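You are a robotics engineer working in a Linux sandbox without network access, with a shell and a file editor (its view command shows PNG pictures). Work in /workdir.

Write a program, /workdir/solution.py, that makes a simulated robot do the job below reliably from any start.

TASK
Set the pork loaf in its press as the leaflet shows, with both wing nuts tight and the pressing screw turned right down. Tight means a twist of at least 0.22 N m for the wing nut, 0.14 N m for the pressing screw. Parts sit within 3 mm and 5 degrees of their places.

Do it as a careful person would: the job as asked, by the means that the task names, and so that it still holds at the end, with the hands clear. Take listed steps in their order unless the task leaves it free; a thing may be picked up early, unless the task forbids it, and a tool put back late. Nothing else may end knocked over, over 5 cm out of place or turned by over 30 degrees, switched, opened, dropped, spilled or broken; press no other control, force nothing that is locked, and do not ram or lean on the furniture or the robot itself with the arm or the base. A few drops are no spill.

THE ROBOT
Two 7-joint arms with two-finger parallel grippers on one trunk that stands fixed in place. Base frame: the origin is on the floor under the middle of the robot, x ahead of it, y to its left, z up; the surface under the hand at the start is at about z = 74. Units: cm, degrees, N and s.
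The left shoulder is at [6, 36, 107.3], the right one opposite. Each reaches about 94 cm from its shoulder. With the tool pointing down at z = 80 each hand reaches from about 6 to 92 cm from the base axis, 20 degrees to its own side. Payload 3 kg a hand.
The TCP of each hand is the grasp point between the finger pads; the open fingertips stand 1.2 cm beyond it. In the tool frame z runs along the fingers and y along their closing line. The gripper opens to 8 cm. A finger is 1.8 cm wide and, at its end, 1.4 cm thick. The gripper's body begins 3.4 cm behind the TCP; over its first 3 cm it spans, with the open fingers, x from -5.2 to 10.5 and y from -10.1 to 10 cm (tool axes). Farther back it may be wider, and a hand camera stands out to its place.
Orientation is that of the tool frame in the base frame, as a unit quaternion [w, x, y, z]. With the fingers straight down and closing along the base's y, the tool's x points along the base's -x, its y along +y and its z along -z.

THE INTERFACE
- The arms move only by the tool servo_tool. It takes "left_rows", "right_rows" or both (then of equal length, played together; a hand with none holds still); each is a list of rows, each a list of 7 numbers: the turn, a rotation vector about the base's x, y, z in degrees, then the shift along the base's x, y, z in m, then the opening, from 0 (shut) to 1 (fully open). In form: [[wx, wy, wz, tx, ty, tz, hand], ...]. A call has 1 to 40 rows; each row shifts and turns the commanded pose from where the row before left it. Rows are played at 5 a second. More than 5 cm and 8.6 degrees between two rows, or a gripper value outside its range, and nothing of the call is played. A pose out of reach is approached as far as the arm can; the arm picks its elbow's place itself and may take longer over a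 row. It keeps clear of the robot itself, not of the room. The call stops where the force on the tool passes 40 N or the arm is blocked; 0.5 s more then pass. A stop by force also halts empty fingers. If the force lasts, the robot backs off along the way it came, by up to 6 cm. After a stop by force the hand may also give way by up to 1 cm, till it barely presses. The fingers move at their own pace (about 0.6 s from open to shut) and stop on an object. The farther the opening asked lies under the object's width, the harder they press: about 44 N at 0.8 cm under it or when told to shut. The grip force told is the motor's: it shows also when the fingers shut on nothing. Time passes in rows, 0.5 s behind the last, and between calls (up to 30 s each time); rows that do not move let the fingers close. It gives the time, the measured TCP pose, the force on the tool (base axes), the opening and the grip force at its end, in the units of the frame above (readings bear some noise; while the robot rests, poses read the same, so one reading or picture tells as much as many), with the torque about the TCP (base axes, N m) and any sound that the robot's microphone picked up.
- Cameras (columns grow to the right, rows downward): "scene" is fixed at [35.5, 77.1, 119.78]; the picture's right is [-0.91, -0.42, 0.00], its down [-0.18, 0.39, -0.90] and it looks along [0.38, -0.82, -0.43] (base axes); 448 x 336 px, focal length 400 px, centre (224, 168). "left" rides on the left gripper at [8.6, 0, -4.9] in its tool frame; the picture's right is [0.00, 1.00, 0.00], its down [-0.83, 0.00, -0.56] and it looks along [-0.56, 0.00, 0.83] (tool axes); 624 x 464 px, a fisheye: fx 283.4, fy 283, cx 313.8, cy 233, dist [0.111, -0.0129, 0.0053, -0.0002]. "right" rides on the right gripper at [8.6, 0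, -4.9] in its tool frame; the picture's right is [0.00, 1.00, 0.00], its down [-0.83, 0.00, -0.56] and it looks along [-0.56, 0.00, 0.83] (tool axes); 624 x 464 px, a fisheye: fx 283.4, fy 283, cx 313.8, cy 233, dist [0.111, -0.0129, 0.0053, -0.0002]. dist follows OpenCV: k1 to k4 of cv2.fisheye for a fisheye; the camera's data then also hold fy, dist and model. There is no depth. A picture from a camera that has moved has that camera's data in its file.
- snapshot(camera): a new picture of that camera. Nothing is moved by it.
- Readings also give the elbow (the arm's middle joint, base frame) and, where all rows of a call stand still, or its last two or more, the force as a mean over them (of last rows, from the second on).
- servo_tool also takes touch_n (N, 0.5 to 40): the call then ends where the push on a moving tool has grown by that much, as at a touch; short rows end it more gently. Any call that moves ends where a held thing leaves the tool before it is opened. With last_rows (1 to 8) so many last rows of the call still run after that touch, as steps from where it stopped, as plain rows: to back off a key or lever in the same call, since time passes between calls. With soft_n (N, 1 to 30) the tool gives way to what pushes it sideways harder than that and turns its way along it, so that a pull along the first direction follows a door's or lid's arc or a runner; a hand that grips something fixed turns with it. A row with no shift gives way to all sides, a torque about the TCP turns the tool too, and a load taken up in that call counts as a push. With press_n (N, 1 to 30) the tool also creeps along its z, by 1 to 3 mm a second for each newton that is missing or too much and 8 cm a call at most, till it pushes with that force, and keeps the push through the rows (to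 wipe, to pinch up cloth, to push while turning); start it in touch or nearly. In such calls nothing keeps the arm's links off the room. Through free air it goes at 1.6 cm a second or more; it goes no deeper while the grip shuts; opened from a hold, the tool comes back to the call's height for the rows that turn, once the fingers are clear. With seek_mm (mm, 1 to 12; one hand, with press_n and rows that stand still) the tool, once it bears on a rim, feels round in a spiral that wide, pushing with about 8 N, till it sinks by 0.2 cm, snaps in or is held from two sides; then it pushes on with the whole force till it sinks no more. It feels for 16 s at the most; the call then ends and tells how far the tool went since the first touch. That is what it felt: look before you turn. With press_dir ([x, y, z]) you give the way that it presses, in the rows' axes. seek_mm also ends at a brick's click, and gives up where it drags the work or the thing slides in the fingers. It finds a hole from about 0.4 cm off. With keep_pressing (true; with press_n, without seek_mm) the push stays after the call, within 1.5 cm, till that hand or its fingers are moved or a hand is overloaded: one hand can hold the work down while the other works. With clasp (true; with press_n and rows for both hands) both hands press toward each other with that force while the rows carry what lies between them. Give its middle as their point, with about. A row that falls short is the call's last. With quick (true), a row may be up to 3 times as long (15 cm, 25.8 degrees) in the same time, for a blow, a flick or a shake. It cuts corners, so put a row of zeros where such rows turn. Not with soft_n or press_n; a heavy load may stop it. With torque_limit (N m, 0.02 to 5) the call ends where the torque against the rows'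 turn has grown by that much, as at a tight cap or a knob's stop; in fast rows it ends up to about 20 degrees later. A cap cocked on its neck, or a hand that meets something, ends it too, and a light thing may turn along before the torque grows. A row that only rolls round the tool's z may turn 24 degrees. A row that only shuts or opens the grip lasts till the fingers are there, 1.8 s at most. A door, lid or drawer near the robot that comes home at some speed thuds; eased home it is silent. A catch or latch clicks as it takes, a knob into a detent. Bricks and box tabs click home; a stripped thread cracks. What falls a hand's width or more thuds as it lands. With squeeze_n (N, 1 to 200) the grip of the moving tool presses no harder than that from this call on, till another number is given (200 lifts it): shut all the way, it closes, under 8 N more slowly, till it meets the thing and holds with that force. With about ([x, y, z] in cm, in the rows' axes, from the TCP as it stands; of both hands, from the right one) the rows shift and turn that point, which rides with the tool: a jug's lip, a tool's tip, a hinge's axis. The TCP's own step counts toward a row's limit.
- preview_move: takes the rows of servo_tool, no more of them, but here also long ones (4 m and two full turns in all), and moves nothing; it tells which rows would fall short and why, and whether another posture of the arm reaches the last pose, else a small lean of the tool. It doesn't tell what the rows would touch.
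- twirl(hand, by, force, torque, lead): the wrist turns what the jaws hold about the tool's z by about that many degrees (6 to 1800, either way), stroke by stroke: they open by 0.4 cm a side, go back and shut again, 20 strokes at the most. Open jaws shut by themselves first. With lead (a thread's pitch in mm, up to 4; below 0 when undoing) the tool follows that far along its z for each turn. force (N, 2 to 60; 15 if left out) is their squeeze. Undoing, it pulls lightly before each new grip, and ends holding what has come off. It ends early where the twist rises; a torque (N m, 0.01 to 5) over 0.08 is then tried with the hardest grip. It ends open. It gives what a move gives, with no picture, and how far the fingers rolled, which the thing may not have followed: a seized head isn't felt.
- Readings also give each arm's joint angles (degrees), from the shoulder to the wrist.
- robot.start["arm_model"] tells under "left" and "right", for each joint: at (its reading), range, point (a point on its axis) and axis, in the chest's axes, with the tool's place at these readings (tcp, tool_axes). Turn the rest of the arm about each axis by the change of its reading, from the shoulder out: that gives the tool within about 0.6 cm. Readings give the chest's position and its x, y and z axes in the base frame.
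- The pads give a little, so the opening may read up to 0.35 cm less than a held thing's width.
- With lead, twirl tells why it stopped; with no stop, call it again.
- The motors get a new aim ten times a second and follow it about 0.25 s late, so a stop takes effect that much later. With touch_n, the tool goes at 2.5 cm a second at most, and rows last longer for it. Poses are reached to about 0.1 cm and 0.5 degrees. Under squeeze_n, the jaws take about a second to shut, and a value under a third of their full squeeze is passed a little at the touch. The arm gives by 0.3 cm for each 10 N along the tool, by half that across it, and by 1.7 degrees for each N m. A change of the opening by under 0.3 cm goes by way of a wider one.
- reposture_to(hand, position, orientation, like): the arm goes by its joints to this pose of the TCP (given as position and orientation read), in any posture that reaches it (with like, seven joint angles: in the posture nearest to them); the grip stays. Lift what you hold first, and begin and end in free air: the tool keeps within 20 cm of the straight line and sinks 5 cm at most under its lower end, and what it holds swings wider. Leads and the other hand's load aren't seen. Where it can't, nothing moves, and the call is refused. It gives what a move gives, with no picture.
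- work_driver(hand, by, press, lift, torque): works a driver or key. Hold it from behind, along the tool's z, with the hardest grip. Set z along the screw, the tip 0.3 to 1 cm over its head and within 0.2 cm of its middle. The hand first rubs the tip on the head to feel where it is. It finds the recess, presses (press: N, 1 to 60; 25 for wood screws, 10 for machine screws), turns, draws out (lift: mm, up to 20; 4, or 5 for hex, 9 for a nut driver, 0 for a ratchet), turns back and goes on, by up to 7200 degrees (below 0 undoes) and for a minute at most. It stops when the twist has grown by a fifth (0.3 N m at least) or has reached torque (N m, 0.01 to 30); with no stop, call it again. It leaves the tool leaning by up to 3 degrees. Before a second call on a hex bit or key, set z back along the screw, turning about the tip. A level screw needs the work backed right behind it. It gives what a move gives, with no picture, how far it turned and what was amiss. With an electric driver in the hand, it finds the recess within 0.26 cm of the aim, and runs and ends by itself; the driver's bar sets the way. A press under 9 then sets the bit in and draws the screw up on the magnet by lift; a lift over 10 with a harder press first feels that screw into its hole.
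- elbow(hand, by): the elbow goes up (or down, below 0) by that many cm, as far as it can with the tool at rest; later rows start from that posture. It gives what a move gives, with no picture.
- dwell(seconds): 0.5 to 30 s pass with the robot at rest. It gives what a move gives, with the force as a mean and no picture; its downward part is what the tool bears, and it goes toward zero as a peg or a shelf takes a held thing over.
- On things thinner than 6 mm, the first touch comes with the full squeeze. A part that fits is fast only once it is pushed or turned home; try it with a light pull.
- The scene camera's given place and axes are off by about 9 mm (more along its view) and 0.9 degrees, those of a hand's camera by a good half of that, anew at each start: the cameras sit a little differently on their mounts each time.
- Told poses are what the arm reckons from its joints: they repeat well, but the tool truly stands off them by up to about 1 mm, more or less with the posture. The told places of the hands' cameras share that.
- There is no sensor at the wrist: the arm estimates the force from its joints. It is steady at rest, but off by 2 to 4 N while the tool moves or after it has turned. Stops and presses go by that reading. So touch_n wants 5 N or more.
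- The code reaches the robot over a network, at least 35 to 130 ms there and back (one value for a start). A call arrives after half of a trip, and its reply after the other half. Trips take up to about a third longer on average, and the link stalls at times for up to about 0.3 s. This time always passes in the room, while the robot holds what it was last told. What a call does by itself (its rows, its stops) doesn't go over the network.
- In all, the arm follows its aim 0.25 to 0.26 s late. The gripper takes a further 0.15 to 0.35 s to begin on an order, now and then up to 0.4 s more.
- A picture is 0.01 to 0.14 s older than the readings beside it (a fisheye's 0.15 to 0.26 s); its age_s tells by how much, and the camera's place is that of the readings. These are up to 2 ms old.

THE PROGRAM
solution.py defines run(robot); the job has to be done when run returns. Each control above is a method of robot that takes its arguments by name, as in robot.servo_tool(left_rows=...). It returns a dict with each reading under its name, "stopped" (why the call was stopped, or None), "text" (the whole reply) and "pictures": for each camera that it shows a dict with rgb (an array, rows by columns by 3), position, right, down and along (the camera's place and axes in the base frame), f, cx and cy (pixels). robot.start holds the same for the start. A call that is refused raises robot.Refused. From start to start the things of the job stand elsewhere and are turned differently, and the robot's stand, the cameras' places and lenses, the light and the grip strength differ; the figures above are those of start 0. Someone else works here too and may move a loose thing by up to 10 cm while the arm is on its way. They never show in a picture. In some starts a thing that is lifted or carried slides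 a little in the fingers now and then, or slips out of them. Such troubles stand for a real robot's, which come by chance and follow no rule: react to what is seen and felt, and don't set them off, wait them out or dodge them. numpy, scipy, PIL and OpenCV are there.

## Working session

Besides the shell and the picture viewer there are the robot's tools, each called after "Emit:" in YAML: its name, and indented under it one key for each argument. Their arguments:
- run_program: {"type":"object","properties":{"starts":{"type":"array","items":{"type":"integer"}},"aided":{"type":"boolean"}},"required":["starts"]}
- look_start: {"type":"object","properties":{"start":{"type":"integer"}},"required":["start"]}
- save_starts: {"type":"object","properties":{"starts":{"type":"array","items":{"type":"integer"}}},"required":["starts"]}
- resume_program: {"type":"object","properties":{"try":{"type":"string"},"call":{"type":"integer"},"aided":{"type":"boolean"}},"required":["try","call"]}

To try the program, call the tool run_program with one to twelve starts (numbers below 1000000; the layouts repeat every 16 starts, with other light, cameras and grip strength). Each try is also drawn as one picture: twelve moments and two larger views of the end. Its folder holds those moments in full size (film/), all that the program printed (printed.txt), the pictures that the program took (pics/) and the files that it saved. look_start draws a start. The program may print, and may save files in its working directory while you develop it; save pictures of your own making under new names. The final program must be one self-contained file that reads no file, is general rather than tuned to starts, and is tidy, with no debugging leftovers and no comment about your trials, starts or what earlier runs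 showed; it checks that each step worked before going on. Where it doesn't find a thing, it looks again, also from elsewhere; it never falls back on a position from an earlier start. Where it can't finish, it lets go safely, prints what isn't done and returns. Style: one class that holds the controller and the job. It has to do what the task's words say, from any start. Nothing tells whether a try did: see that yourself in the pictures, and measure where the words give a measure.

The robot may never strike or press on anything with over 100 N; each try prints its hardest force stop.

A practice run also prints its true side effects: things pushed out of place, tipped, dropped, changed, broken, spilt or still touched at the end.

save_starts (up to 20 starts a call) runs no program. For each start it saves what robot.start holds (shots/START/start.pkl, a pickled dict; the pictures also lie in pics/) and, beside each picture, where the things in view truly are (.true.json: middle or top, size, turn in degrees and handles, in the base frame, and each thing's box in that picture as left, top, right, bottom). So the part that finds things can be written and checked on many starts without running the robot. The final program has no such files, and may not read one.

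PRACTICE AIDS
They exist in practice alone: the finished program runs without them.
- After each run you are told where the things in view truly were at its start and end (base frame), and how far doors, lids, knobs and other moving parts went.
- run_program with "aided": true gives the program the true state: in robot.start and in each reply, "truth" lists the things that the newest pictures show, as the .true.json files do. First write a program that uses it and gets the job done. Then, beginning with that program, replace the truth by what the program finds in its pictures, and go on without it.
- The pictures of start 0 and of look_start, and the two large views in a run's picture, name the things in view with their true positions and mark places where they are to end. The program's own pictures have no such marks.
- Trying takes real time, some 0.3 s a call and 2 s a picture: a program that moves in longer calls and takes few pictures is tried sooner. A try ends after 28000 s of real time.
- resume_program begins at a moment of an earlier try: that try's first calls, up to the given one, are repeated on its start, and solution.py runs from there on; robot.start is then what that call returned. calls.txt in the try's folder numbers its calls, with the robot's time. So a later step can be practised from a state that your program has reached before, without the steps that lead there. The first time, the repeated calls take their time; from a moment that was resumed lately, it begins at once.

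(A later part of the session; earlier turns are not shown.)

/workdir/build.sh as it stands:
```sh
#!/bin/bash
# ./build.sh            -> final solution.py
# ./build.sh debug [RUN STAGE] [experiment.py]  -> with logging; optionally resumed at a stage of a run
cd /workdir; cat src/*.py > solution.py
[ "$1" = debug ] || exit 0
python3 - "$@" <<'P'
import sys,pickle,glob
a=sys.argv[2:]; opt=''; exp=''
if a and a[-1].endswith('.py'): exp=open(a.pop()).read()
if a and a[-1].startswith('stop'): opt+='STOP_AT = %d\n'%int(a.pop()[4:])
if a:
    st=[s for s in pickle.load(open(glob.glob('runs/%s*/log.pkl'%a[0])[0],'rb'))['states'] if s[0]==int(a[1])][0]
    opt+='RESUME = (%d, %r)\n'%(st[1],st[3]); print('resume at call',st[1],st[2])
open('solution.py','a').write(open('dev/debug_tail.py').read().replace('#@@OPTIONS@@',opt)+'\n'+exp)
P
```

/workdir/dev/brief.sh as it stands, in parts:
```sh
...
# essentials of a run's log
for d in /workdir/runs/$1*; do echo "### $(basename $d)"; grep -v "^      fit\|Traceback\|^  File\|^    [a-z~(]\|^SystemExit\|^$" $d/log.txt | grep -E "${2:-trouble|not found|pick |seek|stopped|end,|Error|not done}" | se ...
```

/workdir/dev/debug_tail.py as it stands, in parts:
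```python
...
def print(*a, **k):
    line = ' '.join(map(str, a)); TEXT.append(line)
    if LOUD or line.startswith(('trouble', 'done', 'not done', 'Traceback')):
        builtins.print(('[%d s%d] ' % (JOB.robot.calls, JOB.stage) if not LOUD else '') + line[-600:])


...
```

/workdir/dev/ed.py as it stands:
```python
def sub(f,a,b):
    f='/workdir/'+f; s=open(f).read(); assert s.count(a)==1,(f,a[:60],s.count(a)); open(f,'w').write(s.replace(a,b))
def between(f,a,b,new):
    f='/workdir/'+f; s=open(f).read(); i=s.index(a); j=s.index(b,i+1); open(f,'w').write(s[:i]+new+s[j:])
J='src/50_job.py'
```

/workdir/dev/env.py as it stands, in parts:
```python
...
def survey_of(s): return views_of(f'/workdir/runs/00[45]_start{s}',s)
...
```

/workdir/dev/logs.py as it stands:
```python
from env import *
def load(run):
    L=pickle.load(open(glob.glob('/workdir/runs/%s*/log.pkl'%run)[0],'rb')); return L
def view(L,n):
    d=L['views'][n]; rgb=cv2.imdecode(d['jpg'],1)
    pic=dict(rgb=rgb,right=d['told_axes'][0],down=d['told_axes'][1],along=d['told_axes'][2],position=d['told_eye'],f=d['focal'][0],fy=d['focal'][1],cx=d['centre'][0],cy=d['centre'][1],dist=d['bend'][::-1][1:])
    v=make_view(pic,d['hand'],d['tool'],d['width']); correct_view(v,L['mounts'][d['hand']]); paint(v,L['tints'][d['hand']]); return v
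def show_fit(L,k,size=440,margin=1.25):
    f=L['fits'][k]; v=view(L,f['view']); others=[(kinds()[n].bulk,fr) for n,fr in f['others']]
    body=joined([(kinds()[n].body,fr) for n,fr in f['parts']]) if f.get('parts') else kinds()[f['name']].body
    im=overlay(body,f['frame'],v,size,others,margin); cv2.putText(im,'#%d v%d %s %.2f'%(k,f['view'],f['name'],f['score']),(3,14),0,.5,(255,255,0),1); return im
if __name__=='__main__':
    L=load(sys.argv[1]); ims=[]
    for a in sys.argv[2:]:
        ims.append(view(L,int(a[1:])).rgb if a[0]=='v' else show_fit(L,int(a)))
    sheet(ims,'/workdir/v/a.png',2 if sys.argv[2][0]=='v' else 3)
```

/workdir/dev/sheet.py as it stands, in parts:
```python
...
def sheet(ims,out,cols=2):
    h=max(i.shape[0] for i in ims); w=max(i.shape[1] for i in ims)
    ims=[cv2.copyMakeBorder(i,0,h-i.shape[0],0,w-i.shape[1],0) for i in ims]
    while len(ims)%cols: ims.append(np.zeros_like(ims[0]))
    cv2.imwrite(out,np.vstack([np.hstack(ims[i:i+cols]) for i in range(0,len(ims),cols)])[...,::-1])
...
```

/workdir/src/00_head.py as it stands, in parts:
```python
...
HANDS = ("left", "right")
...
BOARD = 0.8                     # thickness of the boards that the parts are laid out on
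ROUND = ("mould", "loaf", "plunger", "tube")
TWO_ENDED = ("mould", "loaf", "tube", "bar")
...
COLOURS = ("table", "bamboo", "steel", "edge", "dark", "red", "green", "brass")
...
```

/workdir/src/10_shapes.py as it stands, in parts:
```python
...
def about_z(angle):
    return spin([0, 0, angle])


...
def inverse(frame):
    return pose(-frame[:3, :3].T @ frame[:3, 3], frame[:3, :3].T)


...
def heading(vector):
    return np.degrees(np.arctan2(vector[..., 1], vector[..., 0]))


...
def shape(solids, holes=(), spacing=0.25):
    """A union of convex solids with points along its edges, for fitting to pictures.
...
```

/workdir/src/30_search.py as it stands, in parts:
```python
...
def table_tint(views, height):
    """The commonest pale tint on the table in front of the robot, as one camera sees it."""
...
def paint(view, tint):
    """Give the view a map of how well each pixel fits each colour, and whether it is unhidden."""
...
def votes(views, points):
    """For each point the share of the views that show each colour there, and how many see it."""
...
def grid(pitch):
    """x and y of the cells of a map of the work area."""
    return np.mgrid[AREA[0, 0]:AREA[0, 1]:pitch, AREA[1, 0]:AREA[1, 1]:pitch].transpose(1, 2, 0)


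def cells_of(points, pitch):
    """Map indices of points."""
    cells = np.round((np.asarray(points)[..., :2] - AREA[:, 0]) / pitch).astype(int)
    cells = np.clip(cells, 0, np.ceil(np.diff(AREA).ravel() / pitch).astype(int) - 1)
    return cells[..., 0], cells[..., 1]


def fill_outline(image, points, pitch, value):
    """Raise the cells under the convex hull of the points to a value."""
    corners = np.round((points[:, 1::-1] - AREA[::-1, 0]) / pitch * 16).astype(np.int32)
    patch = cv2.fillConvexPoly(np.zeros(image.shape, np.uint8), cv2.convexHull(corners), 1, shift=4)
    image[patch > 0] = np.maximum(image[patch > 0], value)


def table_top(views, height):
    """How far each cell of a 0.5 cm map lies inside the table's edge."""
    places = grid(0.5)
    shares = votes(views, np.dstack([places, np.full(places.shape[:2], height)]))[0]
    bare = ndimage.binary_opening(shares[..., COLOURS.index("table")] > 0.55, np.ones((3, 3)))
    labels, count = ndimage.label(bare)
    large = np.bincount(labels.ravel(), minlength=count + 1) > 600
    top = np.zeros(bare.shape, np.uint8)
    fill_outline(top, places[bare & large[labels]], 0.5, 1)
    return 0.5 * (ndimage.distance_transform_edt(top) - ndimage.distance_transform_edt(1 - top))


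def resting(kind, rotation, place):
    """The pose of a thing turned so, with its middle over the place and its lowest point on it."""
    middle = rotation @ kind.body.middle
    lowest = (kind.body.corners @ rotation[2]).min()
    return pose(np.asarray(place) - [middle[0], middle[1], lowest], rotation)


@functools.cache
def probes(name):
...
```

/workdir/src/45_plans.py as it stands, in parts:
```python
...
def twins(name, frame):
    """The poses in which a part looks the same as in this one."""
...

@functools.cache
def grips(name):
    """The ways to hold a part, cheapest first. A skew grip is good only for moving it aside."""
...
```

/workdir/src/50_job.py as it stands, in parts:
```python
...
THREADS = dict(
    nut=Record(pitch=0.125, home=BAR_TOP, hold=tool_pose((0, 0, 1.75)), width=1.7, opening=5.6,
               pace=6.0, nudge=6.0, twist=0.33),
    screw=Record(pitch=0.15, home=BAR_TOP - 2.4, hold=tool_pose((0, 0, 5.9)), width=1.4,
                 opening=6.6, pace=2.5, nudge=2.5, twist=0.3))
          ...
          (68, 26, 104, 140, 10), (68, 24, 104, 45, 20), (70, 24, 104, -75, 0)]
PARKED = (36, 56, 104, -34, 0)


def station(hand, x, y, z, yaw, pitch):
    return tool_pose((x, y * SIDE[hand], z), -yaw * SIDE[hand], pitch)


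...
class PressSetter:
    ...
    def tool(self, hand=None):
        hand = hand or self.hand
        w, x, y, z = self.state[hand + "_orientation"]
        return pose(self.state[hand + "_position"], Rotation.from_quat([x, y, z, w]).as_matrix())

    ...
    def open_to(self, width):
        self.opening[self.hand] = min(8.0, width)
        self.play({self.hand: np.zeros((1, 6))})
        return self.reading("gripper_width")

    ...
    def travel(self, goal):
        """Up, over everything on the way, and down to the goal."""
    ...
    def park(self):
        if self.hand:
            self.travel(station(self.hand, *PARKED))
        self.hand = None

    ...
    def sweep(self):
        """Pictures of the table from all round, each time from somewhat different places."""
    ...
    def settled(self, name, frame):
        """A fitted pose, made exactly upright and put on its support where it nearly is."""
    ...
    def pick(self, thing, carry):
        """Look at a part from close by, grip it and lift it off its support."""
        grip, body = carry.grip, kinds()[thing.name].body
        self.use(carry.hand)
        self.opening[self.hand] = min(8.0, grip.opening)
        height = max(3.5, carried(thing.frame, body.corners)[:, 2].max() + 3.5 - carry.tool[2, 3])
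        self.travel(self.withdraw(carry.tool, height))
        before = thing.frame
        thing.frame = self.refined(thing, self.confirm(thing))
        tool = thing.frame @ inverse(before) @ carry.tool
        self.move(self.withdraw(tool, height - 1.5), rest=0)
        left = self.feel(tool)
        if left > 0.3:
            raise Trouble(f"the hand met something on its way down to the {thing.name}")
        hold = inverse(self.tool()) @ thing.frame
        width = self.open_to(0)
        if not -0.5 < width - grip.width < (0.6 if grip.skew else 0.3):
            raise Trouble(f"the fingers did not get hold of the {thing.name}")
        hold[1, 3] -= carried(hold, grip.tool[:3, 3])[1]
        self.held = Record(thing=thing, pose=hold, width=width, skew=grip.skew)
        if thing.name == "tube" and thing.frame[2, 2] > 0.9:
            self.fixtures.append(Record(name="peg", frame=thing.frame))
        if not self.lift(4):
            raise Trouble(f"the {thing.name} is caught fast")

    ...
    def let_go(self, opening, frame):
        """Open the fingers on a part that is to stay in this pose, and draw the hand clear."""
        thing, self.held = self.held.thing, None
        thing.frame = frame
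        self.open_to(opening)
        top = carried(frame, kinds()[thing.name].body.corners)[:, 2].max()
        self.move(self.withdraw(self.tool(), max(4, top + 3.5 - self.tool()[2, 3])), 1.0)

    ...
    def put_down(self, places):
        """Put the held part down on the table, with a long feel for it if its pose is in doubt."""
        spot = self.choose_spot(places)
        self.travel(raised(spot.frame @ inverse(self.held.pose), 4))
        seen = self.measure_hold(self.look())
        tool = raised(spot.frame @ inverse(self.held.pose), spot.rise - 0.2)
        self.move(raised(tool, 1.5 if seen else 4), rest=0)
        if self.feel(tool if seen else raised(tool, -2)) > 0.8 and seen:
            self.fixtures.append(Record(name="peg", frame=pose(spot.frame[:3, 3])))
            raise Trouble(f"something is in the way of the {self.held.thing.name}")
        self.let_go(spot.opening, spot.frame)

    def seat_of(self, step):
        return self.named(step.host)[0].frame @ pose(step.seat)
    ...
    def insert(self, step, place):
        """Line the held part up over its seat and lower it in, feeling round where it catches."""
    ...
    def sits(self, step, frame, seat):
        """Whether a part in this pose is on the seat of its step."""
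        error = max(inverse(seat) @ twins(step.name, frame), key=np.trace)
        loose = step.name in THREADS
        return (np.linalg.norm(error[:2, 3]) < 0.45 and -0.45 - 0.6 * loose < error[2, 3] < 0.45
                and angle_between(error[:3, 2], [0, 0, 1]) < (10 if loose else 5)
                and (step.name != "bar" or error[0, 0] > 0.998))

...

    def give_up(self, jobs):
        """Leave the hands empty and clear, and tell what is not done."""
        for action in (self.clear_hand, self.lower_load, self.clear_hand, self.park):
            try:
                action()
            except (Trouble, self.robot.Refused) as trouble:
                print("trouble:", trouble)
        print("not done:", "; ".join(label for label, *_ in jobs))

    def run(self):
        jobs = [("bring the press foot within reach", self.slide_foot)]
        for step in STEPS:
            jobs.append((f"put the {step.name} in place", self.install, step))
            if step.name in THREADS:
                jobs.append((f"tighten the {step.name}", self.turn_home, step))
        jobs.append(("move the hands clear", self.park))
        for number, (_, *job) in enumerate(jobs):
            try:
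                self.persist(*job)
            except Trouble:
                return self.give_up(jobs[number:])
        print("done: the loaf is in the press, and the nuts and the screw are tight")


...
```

View /workdir/runs/026_start26/film.png

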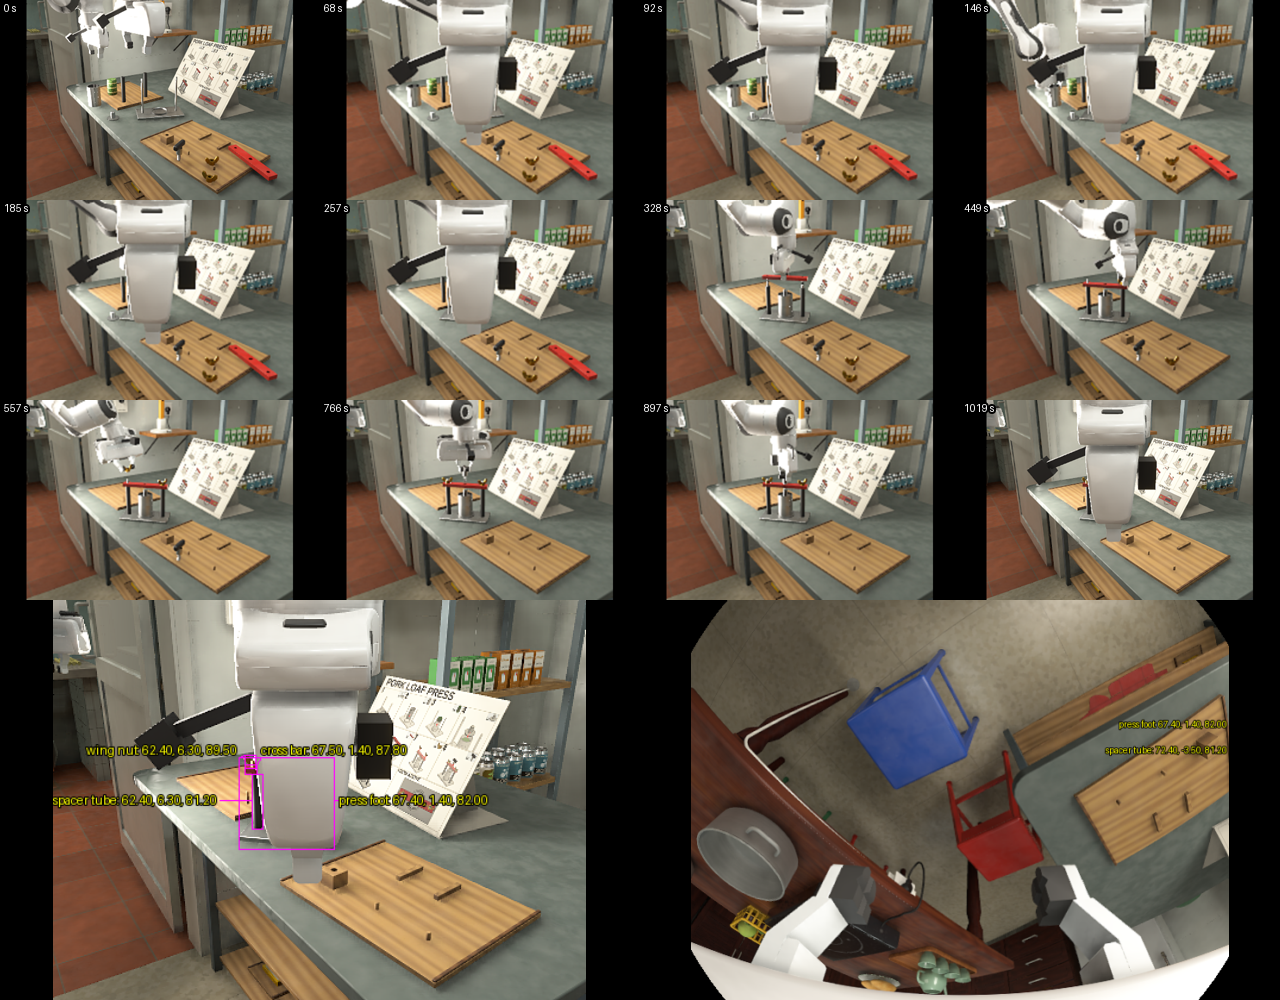

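```bash
cd /workdir/dev && cat > t_table.py <<'EOF'
from logs import *
import base64,zlib
L=load(sys.argv[1]); V=[view(L,n) for n in range(14)]
print(L['tints'])
places=grid(.5); sh=votes(V,np.dstack([places,np.full(places.shape[:2],74.)]))[0]
ins=table_top(V,74.)
def up(a): return cv2.resize(a[::-1,::-1].copy(),None,fx=2.1,fy=2.1,interpolation=cv2.INTER_NEAREST)
a=np.dstack([sh[...,0]*255,(sh[...,0]>.55)*255,(ins>0)*128]).astype(np.uint8)
v=V[2]
sheet([up(a),V[0].rgb,V[2].rgb,V[4].rgb,np.dstack([V[0].paint[...,0]]*3),np.dstack([V[2].paint[...,0]]*3)],'/workdir/v/a.png',2)
EOF
OMP_NUM_THREADS=1 python3 t_table.py 026_start18
```

```text
{'left': array([ 0.  , -0.13], dtype=float32), 'right': array([ 0.05, -0.14], dtype=float32)}
```

View /workdir/v/a.png

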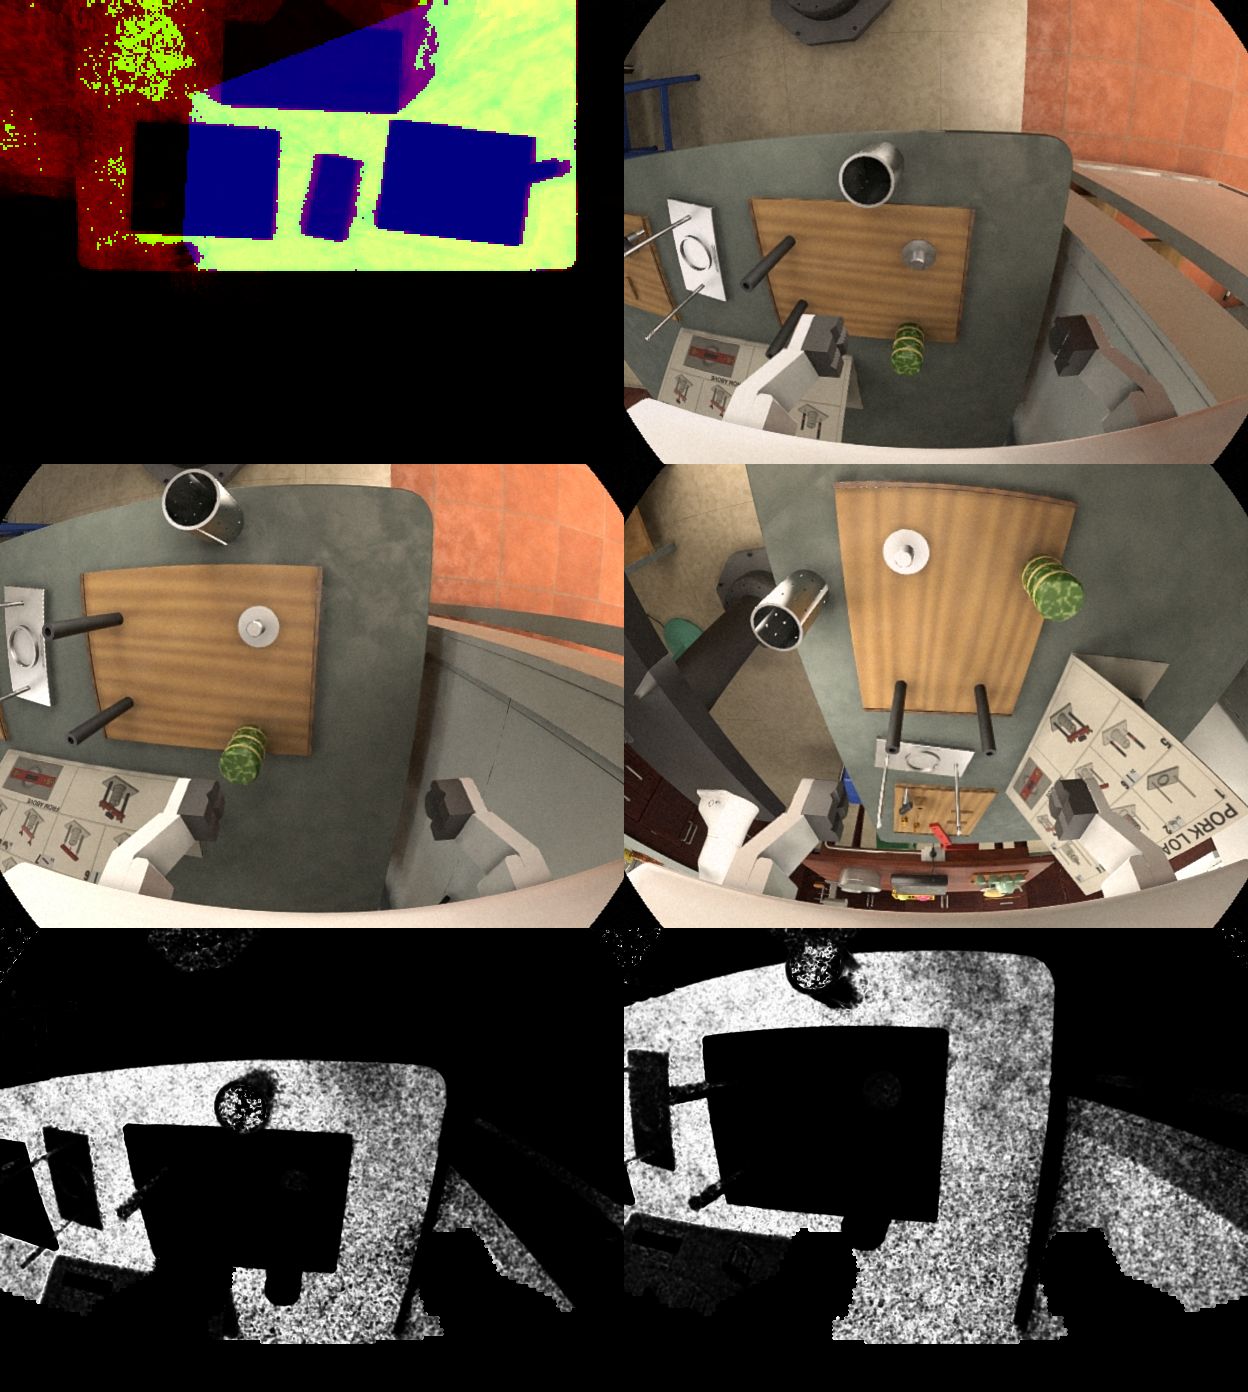

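```bash
cd /workdir/dev && cat > t_table2.py <<'EOF'
from logs import *
ims=[]
for s in range(16):
    th,inside=pickle.load(open(f'/workdir/dev/found{s}.pkl','rb'))
    P=grid(.5)[inside>0]; (c,(w,h),a)=cv2.minAreaRect(P.astype(np.float32))
    B=sorted([f for n,f in th if n=='board'],key=lambda f:f[1,3]); Lf=[f for n,f in th if n=='leaflet'][0]
    print(s,'x %.1f..%.1f y %.1f..%.1f'%(P[:,0].min(),P[:,0].max(),P[:,1].min(),P[:,1].max()),'rect %.1f %.1f a%.1f'%(w,h,a),'boards',B[0][:2,3],B[1][:2,3],'leaf',Lf[:2,3],heading(Lf[:3,0]).round())
EOF
OMP_NUM_THREADS=1 python3 t_table2.py; ls -d /workdir/runs/0{18,25,26}*
```

```text
0 x 51.5..115.5 y -61.0..58.0 rect 64.0 119.0 a0.0 boards [ 70.97 -30.92] [70.33 28.46] leaf [102.26   0.41] 96.0
1 x 56.5..115.5 y -66.0..52.5 rect 118.5 59.0 a90.0 boards [ 77.8  -37.88] [75.94 21.86] leaf [107.15  -7.01] 98.0
2 x 51.5..115.5 y -61.0..55.5 rect 116.5 64.0 a90.0 boards [ 72.08 -32.35] [72.67 27.2 ] leaf [99.65  1.64] 87.0
3 x 51.5..115.5 y -61.5..57.0 rect 118.5 64.0 a90.0 boards [ 70.4  -33.96] [71.54 28.75] leaf [98.13 -4.72] 89.0
4 x 51.5..115.5 y -41.5..75.5 rect 64.0 117.0 a0.0 boards [ 72.86 -13.51] [69.37 45.76] leaf [101.52  18.56] 83.0
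5 x 51.5..115.5 y -61.5..58.0 rect 119.5 64.0 a90.0 boards [ 71.38 -31.05] [70.52 27.14] leaf [101.54  -0.03] 91.0
6 x 51.5..115.5 y -51.5..68.0 rect 119.5 64.0 a90.0 boards [ 70.97 -20.92] [71.01 37.02] leaf [99.02 10.34] 87.0
7 x 56.5..115.5 y -66.5..52.5 rect 119.0 59.0 a90.0 boards [ 76.88 -37.55] [73.33 23.01] leaf [105.9  -8.8] 89.0
8 x 51.5..115.5 y -51.5..67.5 rect 119.0 64.0 a90.0 boards [ 69.92 -23.8 ] [69.96 38.67] leaf [98.34 10.35] 95.0
9 x 51.5..115.5 y -61.5..57.5 rect 119.0 64.0 a90.0 boards [ 69.25 -34.36] [71.92 26.07] leaf [102.41  -3.38] 90.0
10 x 51.0..115.5 y -56.0..62.5 rect 118.5 64.5 a90.0 boards [ 69.68 -29.65] [72.43 31.34] leaf [105.15   4.28] 92.0
11 x 51.5..115.5 y -61.5..57.5 rect 64.0 119.0 a-0.0 boards [ 71.05 -30.99] [71.37 25.92] leaf [105.53  -1.27] 94.0
12 x 51.5..115.5 y -61.5..57.5 rect 119.0 64.0 a90.0 boards [ 70.98 -31.03] [72.   29.79] leaf [102.5   -4.89] 91.0
13 x 51.5..115.5 y -56.5..62.5 rect 64.0 119.0 a0.0 boards [ 70.92 -25.99] [69.16 34.97] leaf [105.52   0.2 ] 88.0
14 x 51.5..115.5 y -51.5..67.5 rect 119.0 64.0 a90.0 boards [ 70.13 -21.7 ] [70.69 38.41] leaf [102.61   6.32] 98.0
15 x 51.5..115.5 y -56.5..62.5 rect 64.0 119.0 a-0.0 boards [ 71.01 -25.84] [73.11 31.33] leaf [101.95   3.14] 80.0
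/workdir/runs/018_start16
/workdir/runs/018_start19
/workdir/runs/018_start20
/workdir/runs/018_start22
/workdir/runs/025_start19
/workdir/runs/025_start20
/workdir/runs/025_start22
/workdir/runs/025_start23
/workdir/runs/026_start18
/workdir/runs/026_start25
/workdir/runs/026_start26
/workdir/runs/026_start27
/workdir/runs/026_start30
/workdir/runs/026_start31
```

```bash
cd /workdir && cat > /tmp/p3.py <<'EOF'
import sys; sys.path.insert(0,'dev')
from ed import *
S='src/30_search.py'
between(S,'def fill_outline(','def resting(','''def table_top(views, height):
    """How far each cell of a 0.5 cm map lies inside the table's front and side edges."""
    places, half = grid(0.5), TABLE_WIDTH / 2
    shares = votes(views, np.dstack([places, np.full(places.shape[:2], height)]))[0]
    bare = np.minimum(shares[..., COLOURS.index("table")], 0.5)
    edges = [((0, y), (1, 0)) for y in np.arange(3 - half, half, 3)]
    edges += [((x, -side * half), (0, side)) for x in range(4, 18) for side in (-1, 1)]
    points, inward = np.array(edges).transpose(1, 0, 2)
    middles = np.mgrid[46:66:0.5, -30:30:0.5].reshape(2, -1, 1).transpose(1, 2, 0)

    def contrast(turn):
        return sum(np.sign(way) * bare[cells_of(middles + (points + way * inward) @ turn.T, 0.5)]
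                   for way in (-3, -1.5, -0.5, 0.5, 1.5, 3)).mean(1)

    turn = max((about_z(yaw)[:2, :2] for yaw in range(-12, 13)), key=lambda t: contrast(t).max())
    local = (places - middles[contrast(turn).argmax()]) @ turn
    return np.minimum(local[..., 0], half - abs(local[..., 1]))


''')
sub('src/00_head.py','ROUND = (','TABLE_WIDTH = 119.0\nROUND = (')
EOF
python3 /tmp/p3.py; grep -n "fill_outline" src/*.py; cd dev; cat > t_table2.py <<'EOF'
from logs import *
def rep(tag,V):
    t=time.time(); ins=table_top(V,74.); P=grid(.5)[ins>0]; (c,(w,h),a)=cv2.minAreaRect(P.astype(np.float32))
    print(tag,'x %.1f y %.1f..%.1f'%(P[:,0].min(),P[:,1].min(),P[:,1].max()),'a%.1f %.1fs'%(a,time.time()-t))
for s in range(16):
    V=survey_of(s)
    for h in HANDS:
        tint=table_tint([v for v in V if v.hand==h],74.)
        for v in V:
            if v.hand==h: paint(v,tint)
    rep(s,V)
for r in sorted(glob.glob('/workdir/runs/02[56]_*')):
    r=r.split('/')[-1]; L=load(r); rep(r,[view(L,n) for n in range(14)])
EOF
OMP_NUM_THREADS=1 python3 t_table2.py
```

```text
0 x 51.5 y -61.0..57.0 a90.0 0.4s
1 x 56.5 y -66.0..52.0 a90.0 0.4s
2 x 51.5 y -61.0..57.0 a90.0 0.4s
3 x 51.5 y -61.0..57.0 a90.0 0.4s
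4 x 52.0 y -41.5..75.5 a90.0 0.4s
5 x 51.5 y -61.0..57.0 a90.0 0.4s
6 x 51.5 y -51.0..67.0 a90.0 0.4s
7 x 56.5 y -66.0..52.0 a90.0 0.4s
8 x 51.5 y -51.0..67.0 a90.0 0.4s
9 x 51.5 y -61.0..57.0 a90.0 0.4s
10 x 51.5 y -56.0..62.0 a90.0 0.4s
11 x 51.5 y -61.0..57.0 a90.0 0.4s
12 x 51.5 y -61.0..57.0 a90.0 0.4s
13 x 51.5 y -56.0..62.0 a90.0 0.4s
14 x 51.5 y -51.0..67.0 a90.0 0.4s
15 x 52.0 y -56.0..62.0 a90.0 0.4s
025_start19 x 51.5 y -61.0..57.0 a90.0 0.4s
025_start20 x 51.5 y -41.0..75.5 a90.0 0.4s
025_start22 x 52.0 y -51.0..67.0 a90.0 0.4s
025_start23 x 56.5 y -66.0..52.0 a90.0 0.4s
026_start18 x 51.5 y -61.0..57.0 a90.0 0.4s
026_start25 x 51.5 y -61.0..57.0 a90.0 0.4s
026_start26 x 51.5 y -56.0..62.0 a90.0 0.4s
026_start27 x 51.5 y -61.0..57.0 a90.0 0.4s
026_start30 x 51.5 y -51.0..67.0 a90.0 0.4s
026_start31 x 51.5 y -56.0..62.0 a90.0 0.4s
```

```bash
cd /workdir && sed -i 's/TABLE_WIDTH = 119.0/TABLE_WIDTH = 120.0/' src/00_head.py; f() { awk -v a="== stage $2 " -v b="== stage $3 " 'index($0,a){f=1} index($0,b){f=0} f' runs/026_start$1/log.txt | grep -v elbow | sed 's/boa[^]]*\]//g; s/lea\[[^]]*\]//; s/stopped in row \([0-9]*\) ([a-z]* hand)/row\1/; s/the force on the tool changed.*/touch/; s/it sank and bears.*/sank/; s/; the commanded.*//' | cut -c1-${4:-200}; }; f 30 3 4 260
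```

```text
[61 t145] == stage 3 install loaf
[61 t145]  pick loaf left cost 2.9 lean 10 grip [0. 0. 7.] 4.84 skew 0 final False
      fit#11 v20 loaf 0.69 d[-0.04  0.02  0.07] r[0.3 0.  0.4]
[65 t168]    play {'touch_n': 7.0} l p[86.85 36.68 76.39] F[ 0.6 -0.2  0.9] Tz-0.01 w6.33  
[66 t170]    shut l p[86.85 36.69 76.4 ] F[ 0.2 -0.3  0.6] Tz-0.05 w4.69 G38
[67 t174]    play {'touch_n': 15.0} l p[86.81 36.71 80.43] F[ 0.  -0.8 -3.6] Tz-0.05 w4.69  
[67 t174]  picked l p[86.81 36.71 80.43] F[ 0.  -0.8 -3.6] Tz-0.05 w4.69
      fit#12 v21 hold loaf first 0.64 best 0.65 of 49 d[ 0.07  0.   -0.02]
[71 t183]    play {'touch_n': 7.0} l p[53.46 18.03 76.49] F[-0.2  0.2  0.8] Tz-0.04 w4.69 row5: touch
[71 t183]    letgo loaf part [52.61 18.05 76.46] seat [52.6  18.   76.34] l p[53.46 18.03 76.49] F[-0.2  0.2  0.8] Tz-0.04 w4.69
[73 t187]  pick loaf right cost 17.1 lean 40 grip [0.  0.  7.4] 4.84 skew 0 final True
      fit#13 v22 loaf 0.67 d[-0.04  0.06 -0.02] r[-0.4 -0.3  0.6]
      fit#14 v22 tube 0.96 d[-0.01  0.09 -0.1 ] r[ 0.7 -0.6  0. ]
[79 t213]    play {'touch_n': 7.0} r p[52.95 18.08 76.32] F[1.  0.1 0.5] Tz-0.10 w6.30  
[80 t215]    shut r p[52.95 18.1  76.34] F[ 0.9 -0.5 -0.2] Tz-0.08 w4.72 G38
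[81 t218]    play {'touch_n': 15.0} r p[53.01 18.06 80.35] F[ 0.3 -0.3 -3.3] Tz-0.18 w4.72  
[81 t218]  picked r p[53.01 18.06 80.35] F[ 0.3 -0.3 -3.3] Tz-0.18 w4.72
trouble: the loaf cannot be put there as it is held
[82 t221]    play {'touch_n': 15.0} r p[52.95 18.05 82.35] F[ 1.4  0.6 -0.2] Tz0.03 w4.72  
      fit#15 v23 hold loaf first 0.58 best 0.61 of 49 d[-0.07 -0.01  0.09]
      fit#16 v24 hold loaf first 0.58 best 0.59 of 49 d[0.01 0.04 0.03]
[87 t228]    play {'touch_n': 7.0} r p[52.95 17.99 76.42] F[-1.3  0.9  0.1] Tz0.08 w4.72  
[87 t228]    letgo loaf part [52.59 17.97 76.29] seat [52.6  18.   76.34] r p[52.95 17.99 76.42] F[-1.3  0.9  0.1] Tz0.08 w4.72
[125 t281] survey v25 4s table 73.92    foo[67.7  7.  81.9] bar[ 71.3 -27.5  75.9]T22 loa[56.5 18.3 76.3]T90 tub[63.9 28.3 80.7] tub[75.9 27.4 80.7] nut[ 74.  -15.   75.9] nut[ 57.8 -23.2  75.9] scr[67.  -8.5 77.7] plu[57.2 44.5 76. ]T12 rac[ 70.9 -21.2  76. ]
[125 t281]  pick loaf right cost 9.9 lean 40 grip [0. 0. 6.] 4.84 skew 0 final False
      fit#17 v39 loaf 0.67 d[-0.07 -0.01  0.03] r[-0.3 -0.3 -0.2]
      fit#18 v39 tube 0.97 d[-0.02  0.12 -0.09] r[ 0.9 -0.6 -0.1]
[129 t304]    play {'touch_n': 7.0} r p[54.31 18.2  76.33] F[1.3 2.8 1.1] Tz-0.07 w6.30  
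[130 t306]    shut r p[54.31 18.2  76.34] F[1.3 2.8 0.9] Tz-0.07 w4.69 G38
[131 t309]    play {'touch_n': 15.0} r p[54.33 18.25 80.34] F[-0.5 -0.9 -2. ] Tz-0.16 w4.69  
[131 t309]  picked r p[54.33 18.25 80.34] F[-0.5 -0.9 -2. ] Tz-0.16 w4.69
      fit#19 v40 hold loaf first 0.57 best 0.59 of 49 d[-0.01  0.09 -0.02]
[138 t323]    play {'touch_n': 7.0} r p[ 62.57 -16.59  81.33] F[ 0.3  0.5 -1.9] Tz-0.03 w4.69  
[138 t323]    letgo loaf part [ 62.5  -16.53  83.12] seat [ 62.5  -16.5   82.52] r p[ 62.57 -16.59  81.33] F[ 0.3  0.5 -1.9] Tz-0.03 w4.69
[140 t327]  pick loaf right cost 1.3 lean 0 grip [0. 0. 7.] 4.84 skew 0 final True
      fit#20 v41 loaf 0.71 d[ 0.05 -0.28  0.07] r[ 0.6  0.  -0.1]
      fit#21 v41 bar 0.87 d[ 0.04  0.06 -0.  ] r[ 0.7 -2.7  0.3]
      fit#22 v41 nut 0.71 d[0.03 0.08 0.  ] r[ 0.9 -0.6  0.6]
      fit#23 v41 nut 0.65 d[-0.04  0.06  0.27] r[ 0.5 -0.1  0.5]
      fit#24 v41 screw 0.56 d[ 0.01  0.31 -0.13] r[1.4 1.4 0.1]
[144 t333]    play {'touch_n': 7.0} r p[ 62.54 -16.83  81.75] F[ 1.6 -0.4  0.2] Tz0.09 w6.30  
[145 t335]    shut r p[ 62.54 -16.83  81.77] F[ 1.6 -0.5  0. ] Tz0.15 w4.72 G38
[146 t339]    play {'touch_n': 15.0} r p[ 62.59 -16.75  85.8 ] F[-2.4  0.  -3.9] Tz-0.30 w4.72  
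[146 t339]  picked r p[ 62.59 -16.75  85.8 ] F[-2.4  0.  -3.9] Tz-0.30 w4.72
trouble: the loaf cannot be put there as it is held
[147 t341]    play {'touch_n': 15.0} r p[ 62.59 -16.78  87.79] F[ 0.   0.1 -1.5] Tz-0.03 w4.72  
      fit#25 v42 hold loaf first 0.80 best 0.80 of 4 d[ 0.04  0.09 -0.02]
      fit#26 v43 hold loaf first 0.77 best 0.78 of 4 d[ 0.01 -0.03  0.01]
[152 t346]    play {'touch_n': 7.0} r p[ 62.63 -16.57  81.77] F[ 1.4 -0.2  4.8] Tz-0.05 w4.72  
[152 t346]    letgo loaf part [ 62.56 -16.53  82.61] seat [ 62.5  -16.5   82.52] r p[ 62.63 -16.57  81.77] F[ 1.4 -0.2  4.8] Tz-0.05 w4.72
[182 t389] survey v44 4s table 73.92    foo[67.7  7.  81.9] bar[ 71.3 -27.5  75.9]T21 loa[ 62.6 -16.5  78.6] tub[63.9 28.4 80.7] tub[75.9 27.5 80.7] nut[ 74.  -15.   75.9] nut[ 57.8 -23.2  75.9] scr[67.1 -8.4 77.7] plu[57.2 44.6 76. ]T12 rac[ 70.9 -21.3  76. ]
[182 t389]  pick loaf right cost 1.3 lean 0 grip [0. 0. 7.] 4.84 skew 0 final True
      fit#27 v58 loaf 0.71 d[-0.05  0.05  0.08] r[ 0.4  0.2 -0.3]
      fit#28 v58 bar 0.85 d[0.06 0.05 0.03] r[ 1.  -3.6  0.4]
      fit#29 v58 nut 0.69 d[0.04 0.04 0.01] r[ 0.9 -0.4  0.6]
      fit#30 v58 nut 0.67 d[-0.02  0.04  0.28] r[0.5 0.1 0.9]
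      fit#31 v58 screw 0.57 d[-0.01  0.31 -0.13] r[1.9 1.5 0.6]
[186 t398]    play {'touch_n': 7.0} r p[ 62.67 -16.57  81.72] F[-0.6  1.2  1.4] Tz-0.01 w6.30  
[187 t400]    shut r p[ 62.64 -16.57  81.74] F[0.1 1.  0.4] Tz-0.10 w4.69 G38
[188 t403]    play {'touch_n': 15.0} r p[ 62.59 -16.57  85.8 ] F[-1.4  0.  -1.5] Tz-0.17 w4.69  
[188 t403]  picked r p[ 62.59 -16.57  85.8 ] F[-1.4  0.  -1.5] Tz-0.17 w4.69
      fit#32 v59 hold loaf first 0.76 best 0.76 of 4 d[-0.06  0.11 -0.11]
      fit#33 v59 mould 0.63 d[-0.07 -0.01  0.05] r[ 0.1 -0.1 -0. ]
[190 t407]    aim [67.65  6.97 75.17] n 160  hold [-0.07  0.13  6.9 ] part [-0.02  0.1  12.05] lean 0.3
      fit#34 v60 hold loaf first 0.76 best 0.76 of 4 d[ 0.03 -0.    0.02]
      fit#35 v60 mould 0.70 d[-0.09 -0.03  0.07] r[-0. -0.  0.]
[192 t409]    aim [67.63  6.97 75.19] n 157  hold [-0.04  0.12  6.92] part [ 0.   -0.01  9.84] lean 0.3
[194 t414]    play {'touch_n': 8.0} r p[67.83  7.   89.24] F[1.6 0.1 0.2] Tz-0.07 w4.69  
[195 t416]    play {'touch_n': 10.0} r p[67.79  7.03 85.55] F[ 0.1 -1.  -4.4] Tz0.01 w4.69  
[195 t416]    letgo loaf part [67.67  7.   78.63] seat [67.63  6.97 75.19] r p[67.79  7.03 85.55] F[ 0.1 -1.  -4.4] Tz0.01 w4.69
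      fit#36 v61 loaf 0.74 d[ 0.06 -0.13  0.08] r[-0.5 -0.1  0. ]
      fit#37 v61 mould 0.88 d[-0.09 -0.02  0.15] r[ 0.2 -0.1 -0. ]
```

```bash
cd /workdir; cat > dev/stage.sh <<'EOF'
#!/bin/bash
# stage.sh RUN FROM TO [width]
awk -v a="== stage $2 " -v b="== stage $3 " 'index($0,a){f=1} index($0,b){f=0} f' /workdir/runs/$1*/log.txt | grep -v "elbow [lr]" | sed 's/boa[^]]*\]//g; s/lea\[[^]]*\]//; s/stopped in row \([0-9]*\) ([a-z]* hand)/row\1/; s/the force on the tool changed.*/touch/; s/it sank and bears.*/sank/; s/; the commanded.*//; s/, .press_dir.: \[0, 0, -1\]//' | cut -c1-${4:-200}
EOF
chmod +x dev/stage.sh; dev/stage.sh 026_start25 3 4 260; echo; dev/stage.sh 026_start31 6 7 220 | head -14; echo; dev/stage.sh 026_start26 1 2 300;  echo; dev/stage.sh 026_start27 3 4 220 | head -12
```

```text
[51 t109] == stage 3 install loaf
[51 t109]  pick loaf left cost 1.3 lean 0 grip [0. 0. 7.] 4.84 skew 0 final True
      fit#11 v20 loaf 0.72 d[ 0.11 -0.08  0.09] r[-0.3  0.1 -0.6]
[56 t122]    play {'touch_n': 7.0} l p[72.11 36.17 81.71] F[-0.4 -0.6  0.1] Tz0.08 w6.29  
[57 t124]    shut l p[72.05 36.13 81.69] F[-0.8 -0.3 -0.6] Tz0.07 w4.75 G44
[58 t128]    play {'touch_n': 15.0} l p[72.02 36.15 85.73] F[-0.3 -1.2 -2.6] Tz-0.02 w4.75  
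[58 t128]  picked l p[72.02 36.15 85.73] F[-0.3 -1.2 -2.6] Tz-0.02 w4.75
      fit#12 v21 hold loaf first 0.73 best 0.73 of 4 d[-0.04  0.03 -0.15]
      fit#13 v21 mould 0.79 d[0.01 0.17 0.09] r[0. 0. 0.]
[60 t133]    aim [70.99 -2.13 75.26] n 162  hold [0.03 0.   6.79] part [ 0.1  -0.27 12.09] lean 1.1
      fit#14 v22 hold loaf first 0.72 best 0.72 of 4 d[-0.02  0.    0.03]
      fit#15 v22 mould 0.76 d[0.03 0.13 0.08] r[0.  0.1 0. ]
[62 t135]    aim [71.03 -2.16 75.24] n 155  hold [0.01 0.   6.82] part [-0.08  0.04  9.87] lean 0.3
[64 t139]    play {'touch_n': 8.0} l p[71.08 -2.26 89.12] F[-0.3 -0.4 -2.5] Tz0.06 w4.75  
[65 t142]    play {'touch_n': 10.0} l p[71.05 -2.23 85.58] F[ 0.4  0.7 -1.2] Tz-0.10 w4.75  
[65 t142]    letgo loaf part [71.03 -2.1  78.76] seat [71.03 -2.16 75.24] l p[71.05 -2.23 85.58] F[ 0.4  0.7 -1.2] Tz-0.10 w4.75
      fit#16 v23 loaf 0.53 d[0.07 0.55 0.18] r[ 3.1 -0.6 -0.2]
      fit#17 v23 mould 0.85 d[0.02 0.13 0.16] r[-0.1  0.  -0.1]
trouble: the loaf is not seen to sit where it should
[94 t183] survey v24 4s table 73.96    foo[71.  -2.2 82. ] bar[ 70.8 -46.9  75.9]T3 loa[71.1 -2.1 79.1] tub[78.4 16.1 80.8] tub[66.4 15.6 80.8] nut[ 66.7 -27.3  75.9] nut[ 60.7 -43.5  75.9] scr[ 57.3 -21.   77.8] plu[56.8 17.5 75.5] rac[ 70.  -33.6  76.1]

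[87 t189] == stage 6 install tube
[87 t189]  pick tube left cost 0.3 lean 0 grip [ 0.  0. 11.] 1.78 skew 0 final True
      fit#33 v30 tube 0.88 d[ 0.06 -0.02  0.04] r[0.  0.1 0.5]
[91 t196]    play {'touch_n': 7.0} l p[79.32 21.03 85.69] F[ 1.1 -1.   0.1] Tz0.05 w3.32  
[92 t197]    shut l p[79.32 21.03 85.7 ] F[ 0.7 -1.2 -0.1] Tz-0.04 w1.72 G43
[93 t201]    play {'touch_n': 15.0} l p[79.36 21.06 89.75] F[-0.4 -0.7  1.4] Tz0.02 w0.00  
trouble: the tube has left the fingers: None
[119 t239] survey v31 3s table 73.97    foo[68.7  2.3 82. ] bar[ 82.  -27.1  75.8]T13 tub[79.4 21.2 80.8] nut[ 66.4 -31.5  75.9] nut[ 70.3 -22.1  75.9] scr[ 56.9 -18.1  77. ] peg[67.4 20.7 76.3] peg[79.4 21.1 76.3] rac[ 
[119 t239]  pick tube left cost 0.3 lean 0 grip [ 0.  0. 11.] 1.78 skew 0 final True
      fit#34 v45 tube 0.89 d[-0.01  0.01  0.04] r[-0.   0.1 -0.2]
[124 t254]    play {'touch_n': 7.0} l p[79.4  21.16 85.85] F[-0.3 -0.3  0. ] Tz-0.02 w3.32  
[125 t255]    shut l p[79.42 21.17 85.93] F[ 0.1 -0.7  1.3] Tz-0.03 w1.64 G44
[126 t258]    play {'touch_n': 15.0} l p[79.45 21.1  89.91] F[ 0.4 -1.  -2.8] Tz-0.10 w1.64  
[126 t258]  picked l p[79.45 21.1  89.91] F[ 0.4 -1.  -2.8] Tz-0.10 w1.64

[0 t0] == stage 1 slide_foot
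[23 t28] survey v0 37s table 73.99    foo[74.   1.1 82. ] bar[ 75.8 -44.1  75.8]T4 loa[66.9 33.3 78.7] tub[79.1 21.2 80.8] tub[67.1 20.6 80.8] nut[ 60.5 -43.4  75.9] nut[ 66.3 -38.2  75.9] scr[ 59.5 -31.6  77.8] plu[56.   7.8 75.5] mou[55.2 26.3 78.5] rac[ 70.5 -29.3  76.1]
      fit#0 v14 foot 0.80 d[-0.02  0.07 -0.02] r[ 0.1  0.  -0.1]
[28 t75]    play {'touch_n': 10.0} l p[73.94  1.09 78.13] F[ 0.1  1.  -1.8] Tz0.01 w7.99  
[30 t79]    play {'touch_n': 7.0} l p[74.07  1.14 76.4 ] F[ 0.4 -1.5  0.8] Tz-0.10 w7.99 row14: touch
[32 t82]    shut l p[73.97  1.09 76.53] F[-2.6 -2.8  0.3] Tz-0.15 w7.09 G23
      fit#1 v15 foot 0.38 d[-0.26 -0.76 -0.  ] r[0.3 0.2 7.5]
      fit#2 v15 plunger 0.75 d[-0.01  0.07 -0.15] r[-0.4  0.5  0.1]
trouble: things near the foot are not where they were
[62 t127] survey v16 8s table 73.99    foo[67.5  1.4 82. ] bar[ 75.8 -44.1  75.8]T3 loa[66.9 33.3 78.7] tub[79.1 21.2 80.8] tub[67.1 20.6 80.8] nut[ 60.5 -43.4  75.9] nut[ 66.3 -38.2  75.9] scr[ 59.4 -31.6  77.8] plu[56.   7.8 75.5] mou[55.2 26.3 78.5] rac[ 70.5 -29.3  76.1]

[52 t120] == stage 3 install loaf
[52 t120]  pick loaf left cost 1.8 lean 0 grip [0. 0. 7.] 4.84 skew 0 final True
      fit#10 v20 loaf 0.78 d[ 0.16 -0.05  0.02] r[-0.3  0.  -0.5]
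      fit#11 v20 tube 0.89 d[ 0.06 -0.01 -0.02] r[-0.1  0.1 -0. ]
[56 t130]    play {'touch_n': 7.0} l p[68.45 28.98 81.79] F[ 1.   0.8 -1.5] Tz0.02 w6.26  
[57 t132]    shut l p[68.44 28.98 81.8 ] F[ 0.8  1.  -1.2] Tz0.00 w4.72 G32
[58 t136]    play {'touch_n': 15.0} l p[68.45 29.03 85.91] F[-1.  -0.5 -3.6] Tz0.03 w4.72  
[58 t136]  picked l p[68.45 29.03 85.91] F[-1.  -0.5 -3.6] Tz0.03 w4.72
[59 t138]    play {} l p[67.51 20.74 95.72] F[-1.   2.3 -2. ] Tz0.01 w0.00 row7: the held thing left the tool
[59 t138]    MISS left goal [65.14 -1.72 94.19] is [67.51 20.74 95.72] turn [-0.04 -0.11 -3.8 ] J [20.0, 30.8, -14.3, 109.8, 11.1, 40.6, -49.3] -> [26.1, 21.9, -13.3, 106.8, 6.3, 51.7, -37.5] elbow [24.09, 29.18, 133.62]
[59 t138]    TEXT t: 137.7 | left joints allow a turn about the tool's z of: [180.0, -180.0] | row7: the held thing left the tool
trouble: the arm was stopped: row7: the held thing left the tool
```

```bash
cd /workdir && cat > /tmp/p4.py <<'EOF'
import sys; sys.path.insert(0,'dev')
from ed import *
L='src/45_plans.py'
sub(L,'''@functools.cache
def grips(''','''def nearest_twin(name, frame, like):
    """Of the poses in which a part looks as in this frame, the one turned most like another."""
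    return max(twins(name, frame), key=lambda twin: np.trace(twin[:3, :3].T @ like[:3, :3]))


@functools.cache
def grips(''')
sub(J,'''        hold = inverse(self.tool()) @ thing.frame
        width = self.open_to(0)''','''        gripped = nearest_twin(thing.name, thing.frame, tool @ inverse(grip.tool))
        hold = inverse(self.tool()) @ gripped
        width = self.open_to(0)''')
sub(J,'''        error = max(inverse(seat) @ twins(step.name, frame), key=np.trace)
        loose = step.name in THREADS
''','''        error, loose = inverse(seat) @ nearest_twin(step.name, frame, seat), step.name in THREADS
''')
sub(J,'''        self.let_go(spot.opening, spot.frame)

    def seat_of''','''        self.let_go(spot.opening, self.settled(self.held.thing.name, spot.frame))

    def seat_of''')
sub(J,'PARKED = (36, 56, 104, -34, 0)\n','''PARKED = (36, 56, 104, -34, 0)          # out of the other arm's way
FINISHED = (44, 28, 108, 0, 0)          # clear of the press and the table
''')
sub(J,'''    def give_up(self, jobs):''','''    def stand_back(self):
        self.park()
        for hand in HANDS:
            self.hand = hand
            self.travel(station(hand, *FINISHED))

    def give_up(self, jobs):''')
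sub(J,'("move the hands clear", self.park)','("move the hands clear", self.stand_back)')
EOF
python3 /tmp/p4.py; cat > dev/x_sweep.py <<'EOF'
def EXPERIMENT(job):
    job.sweep()
EOF
./build.sh debug dev/x_sweep.py
```

```text
(no output)
```

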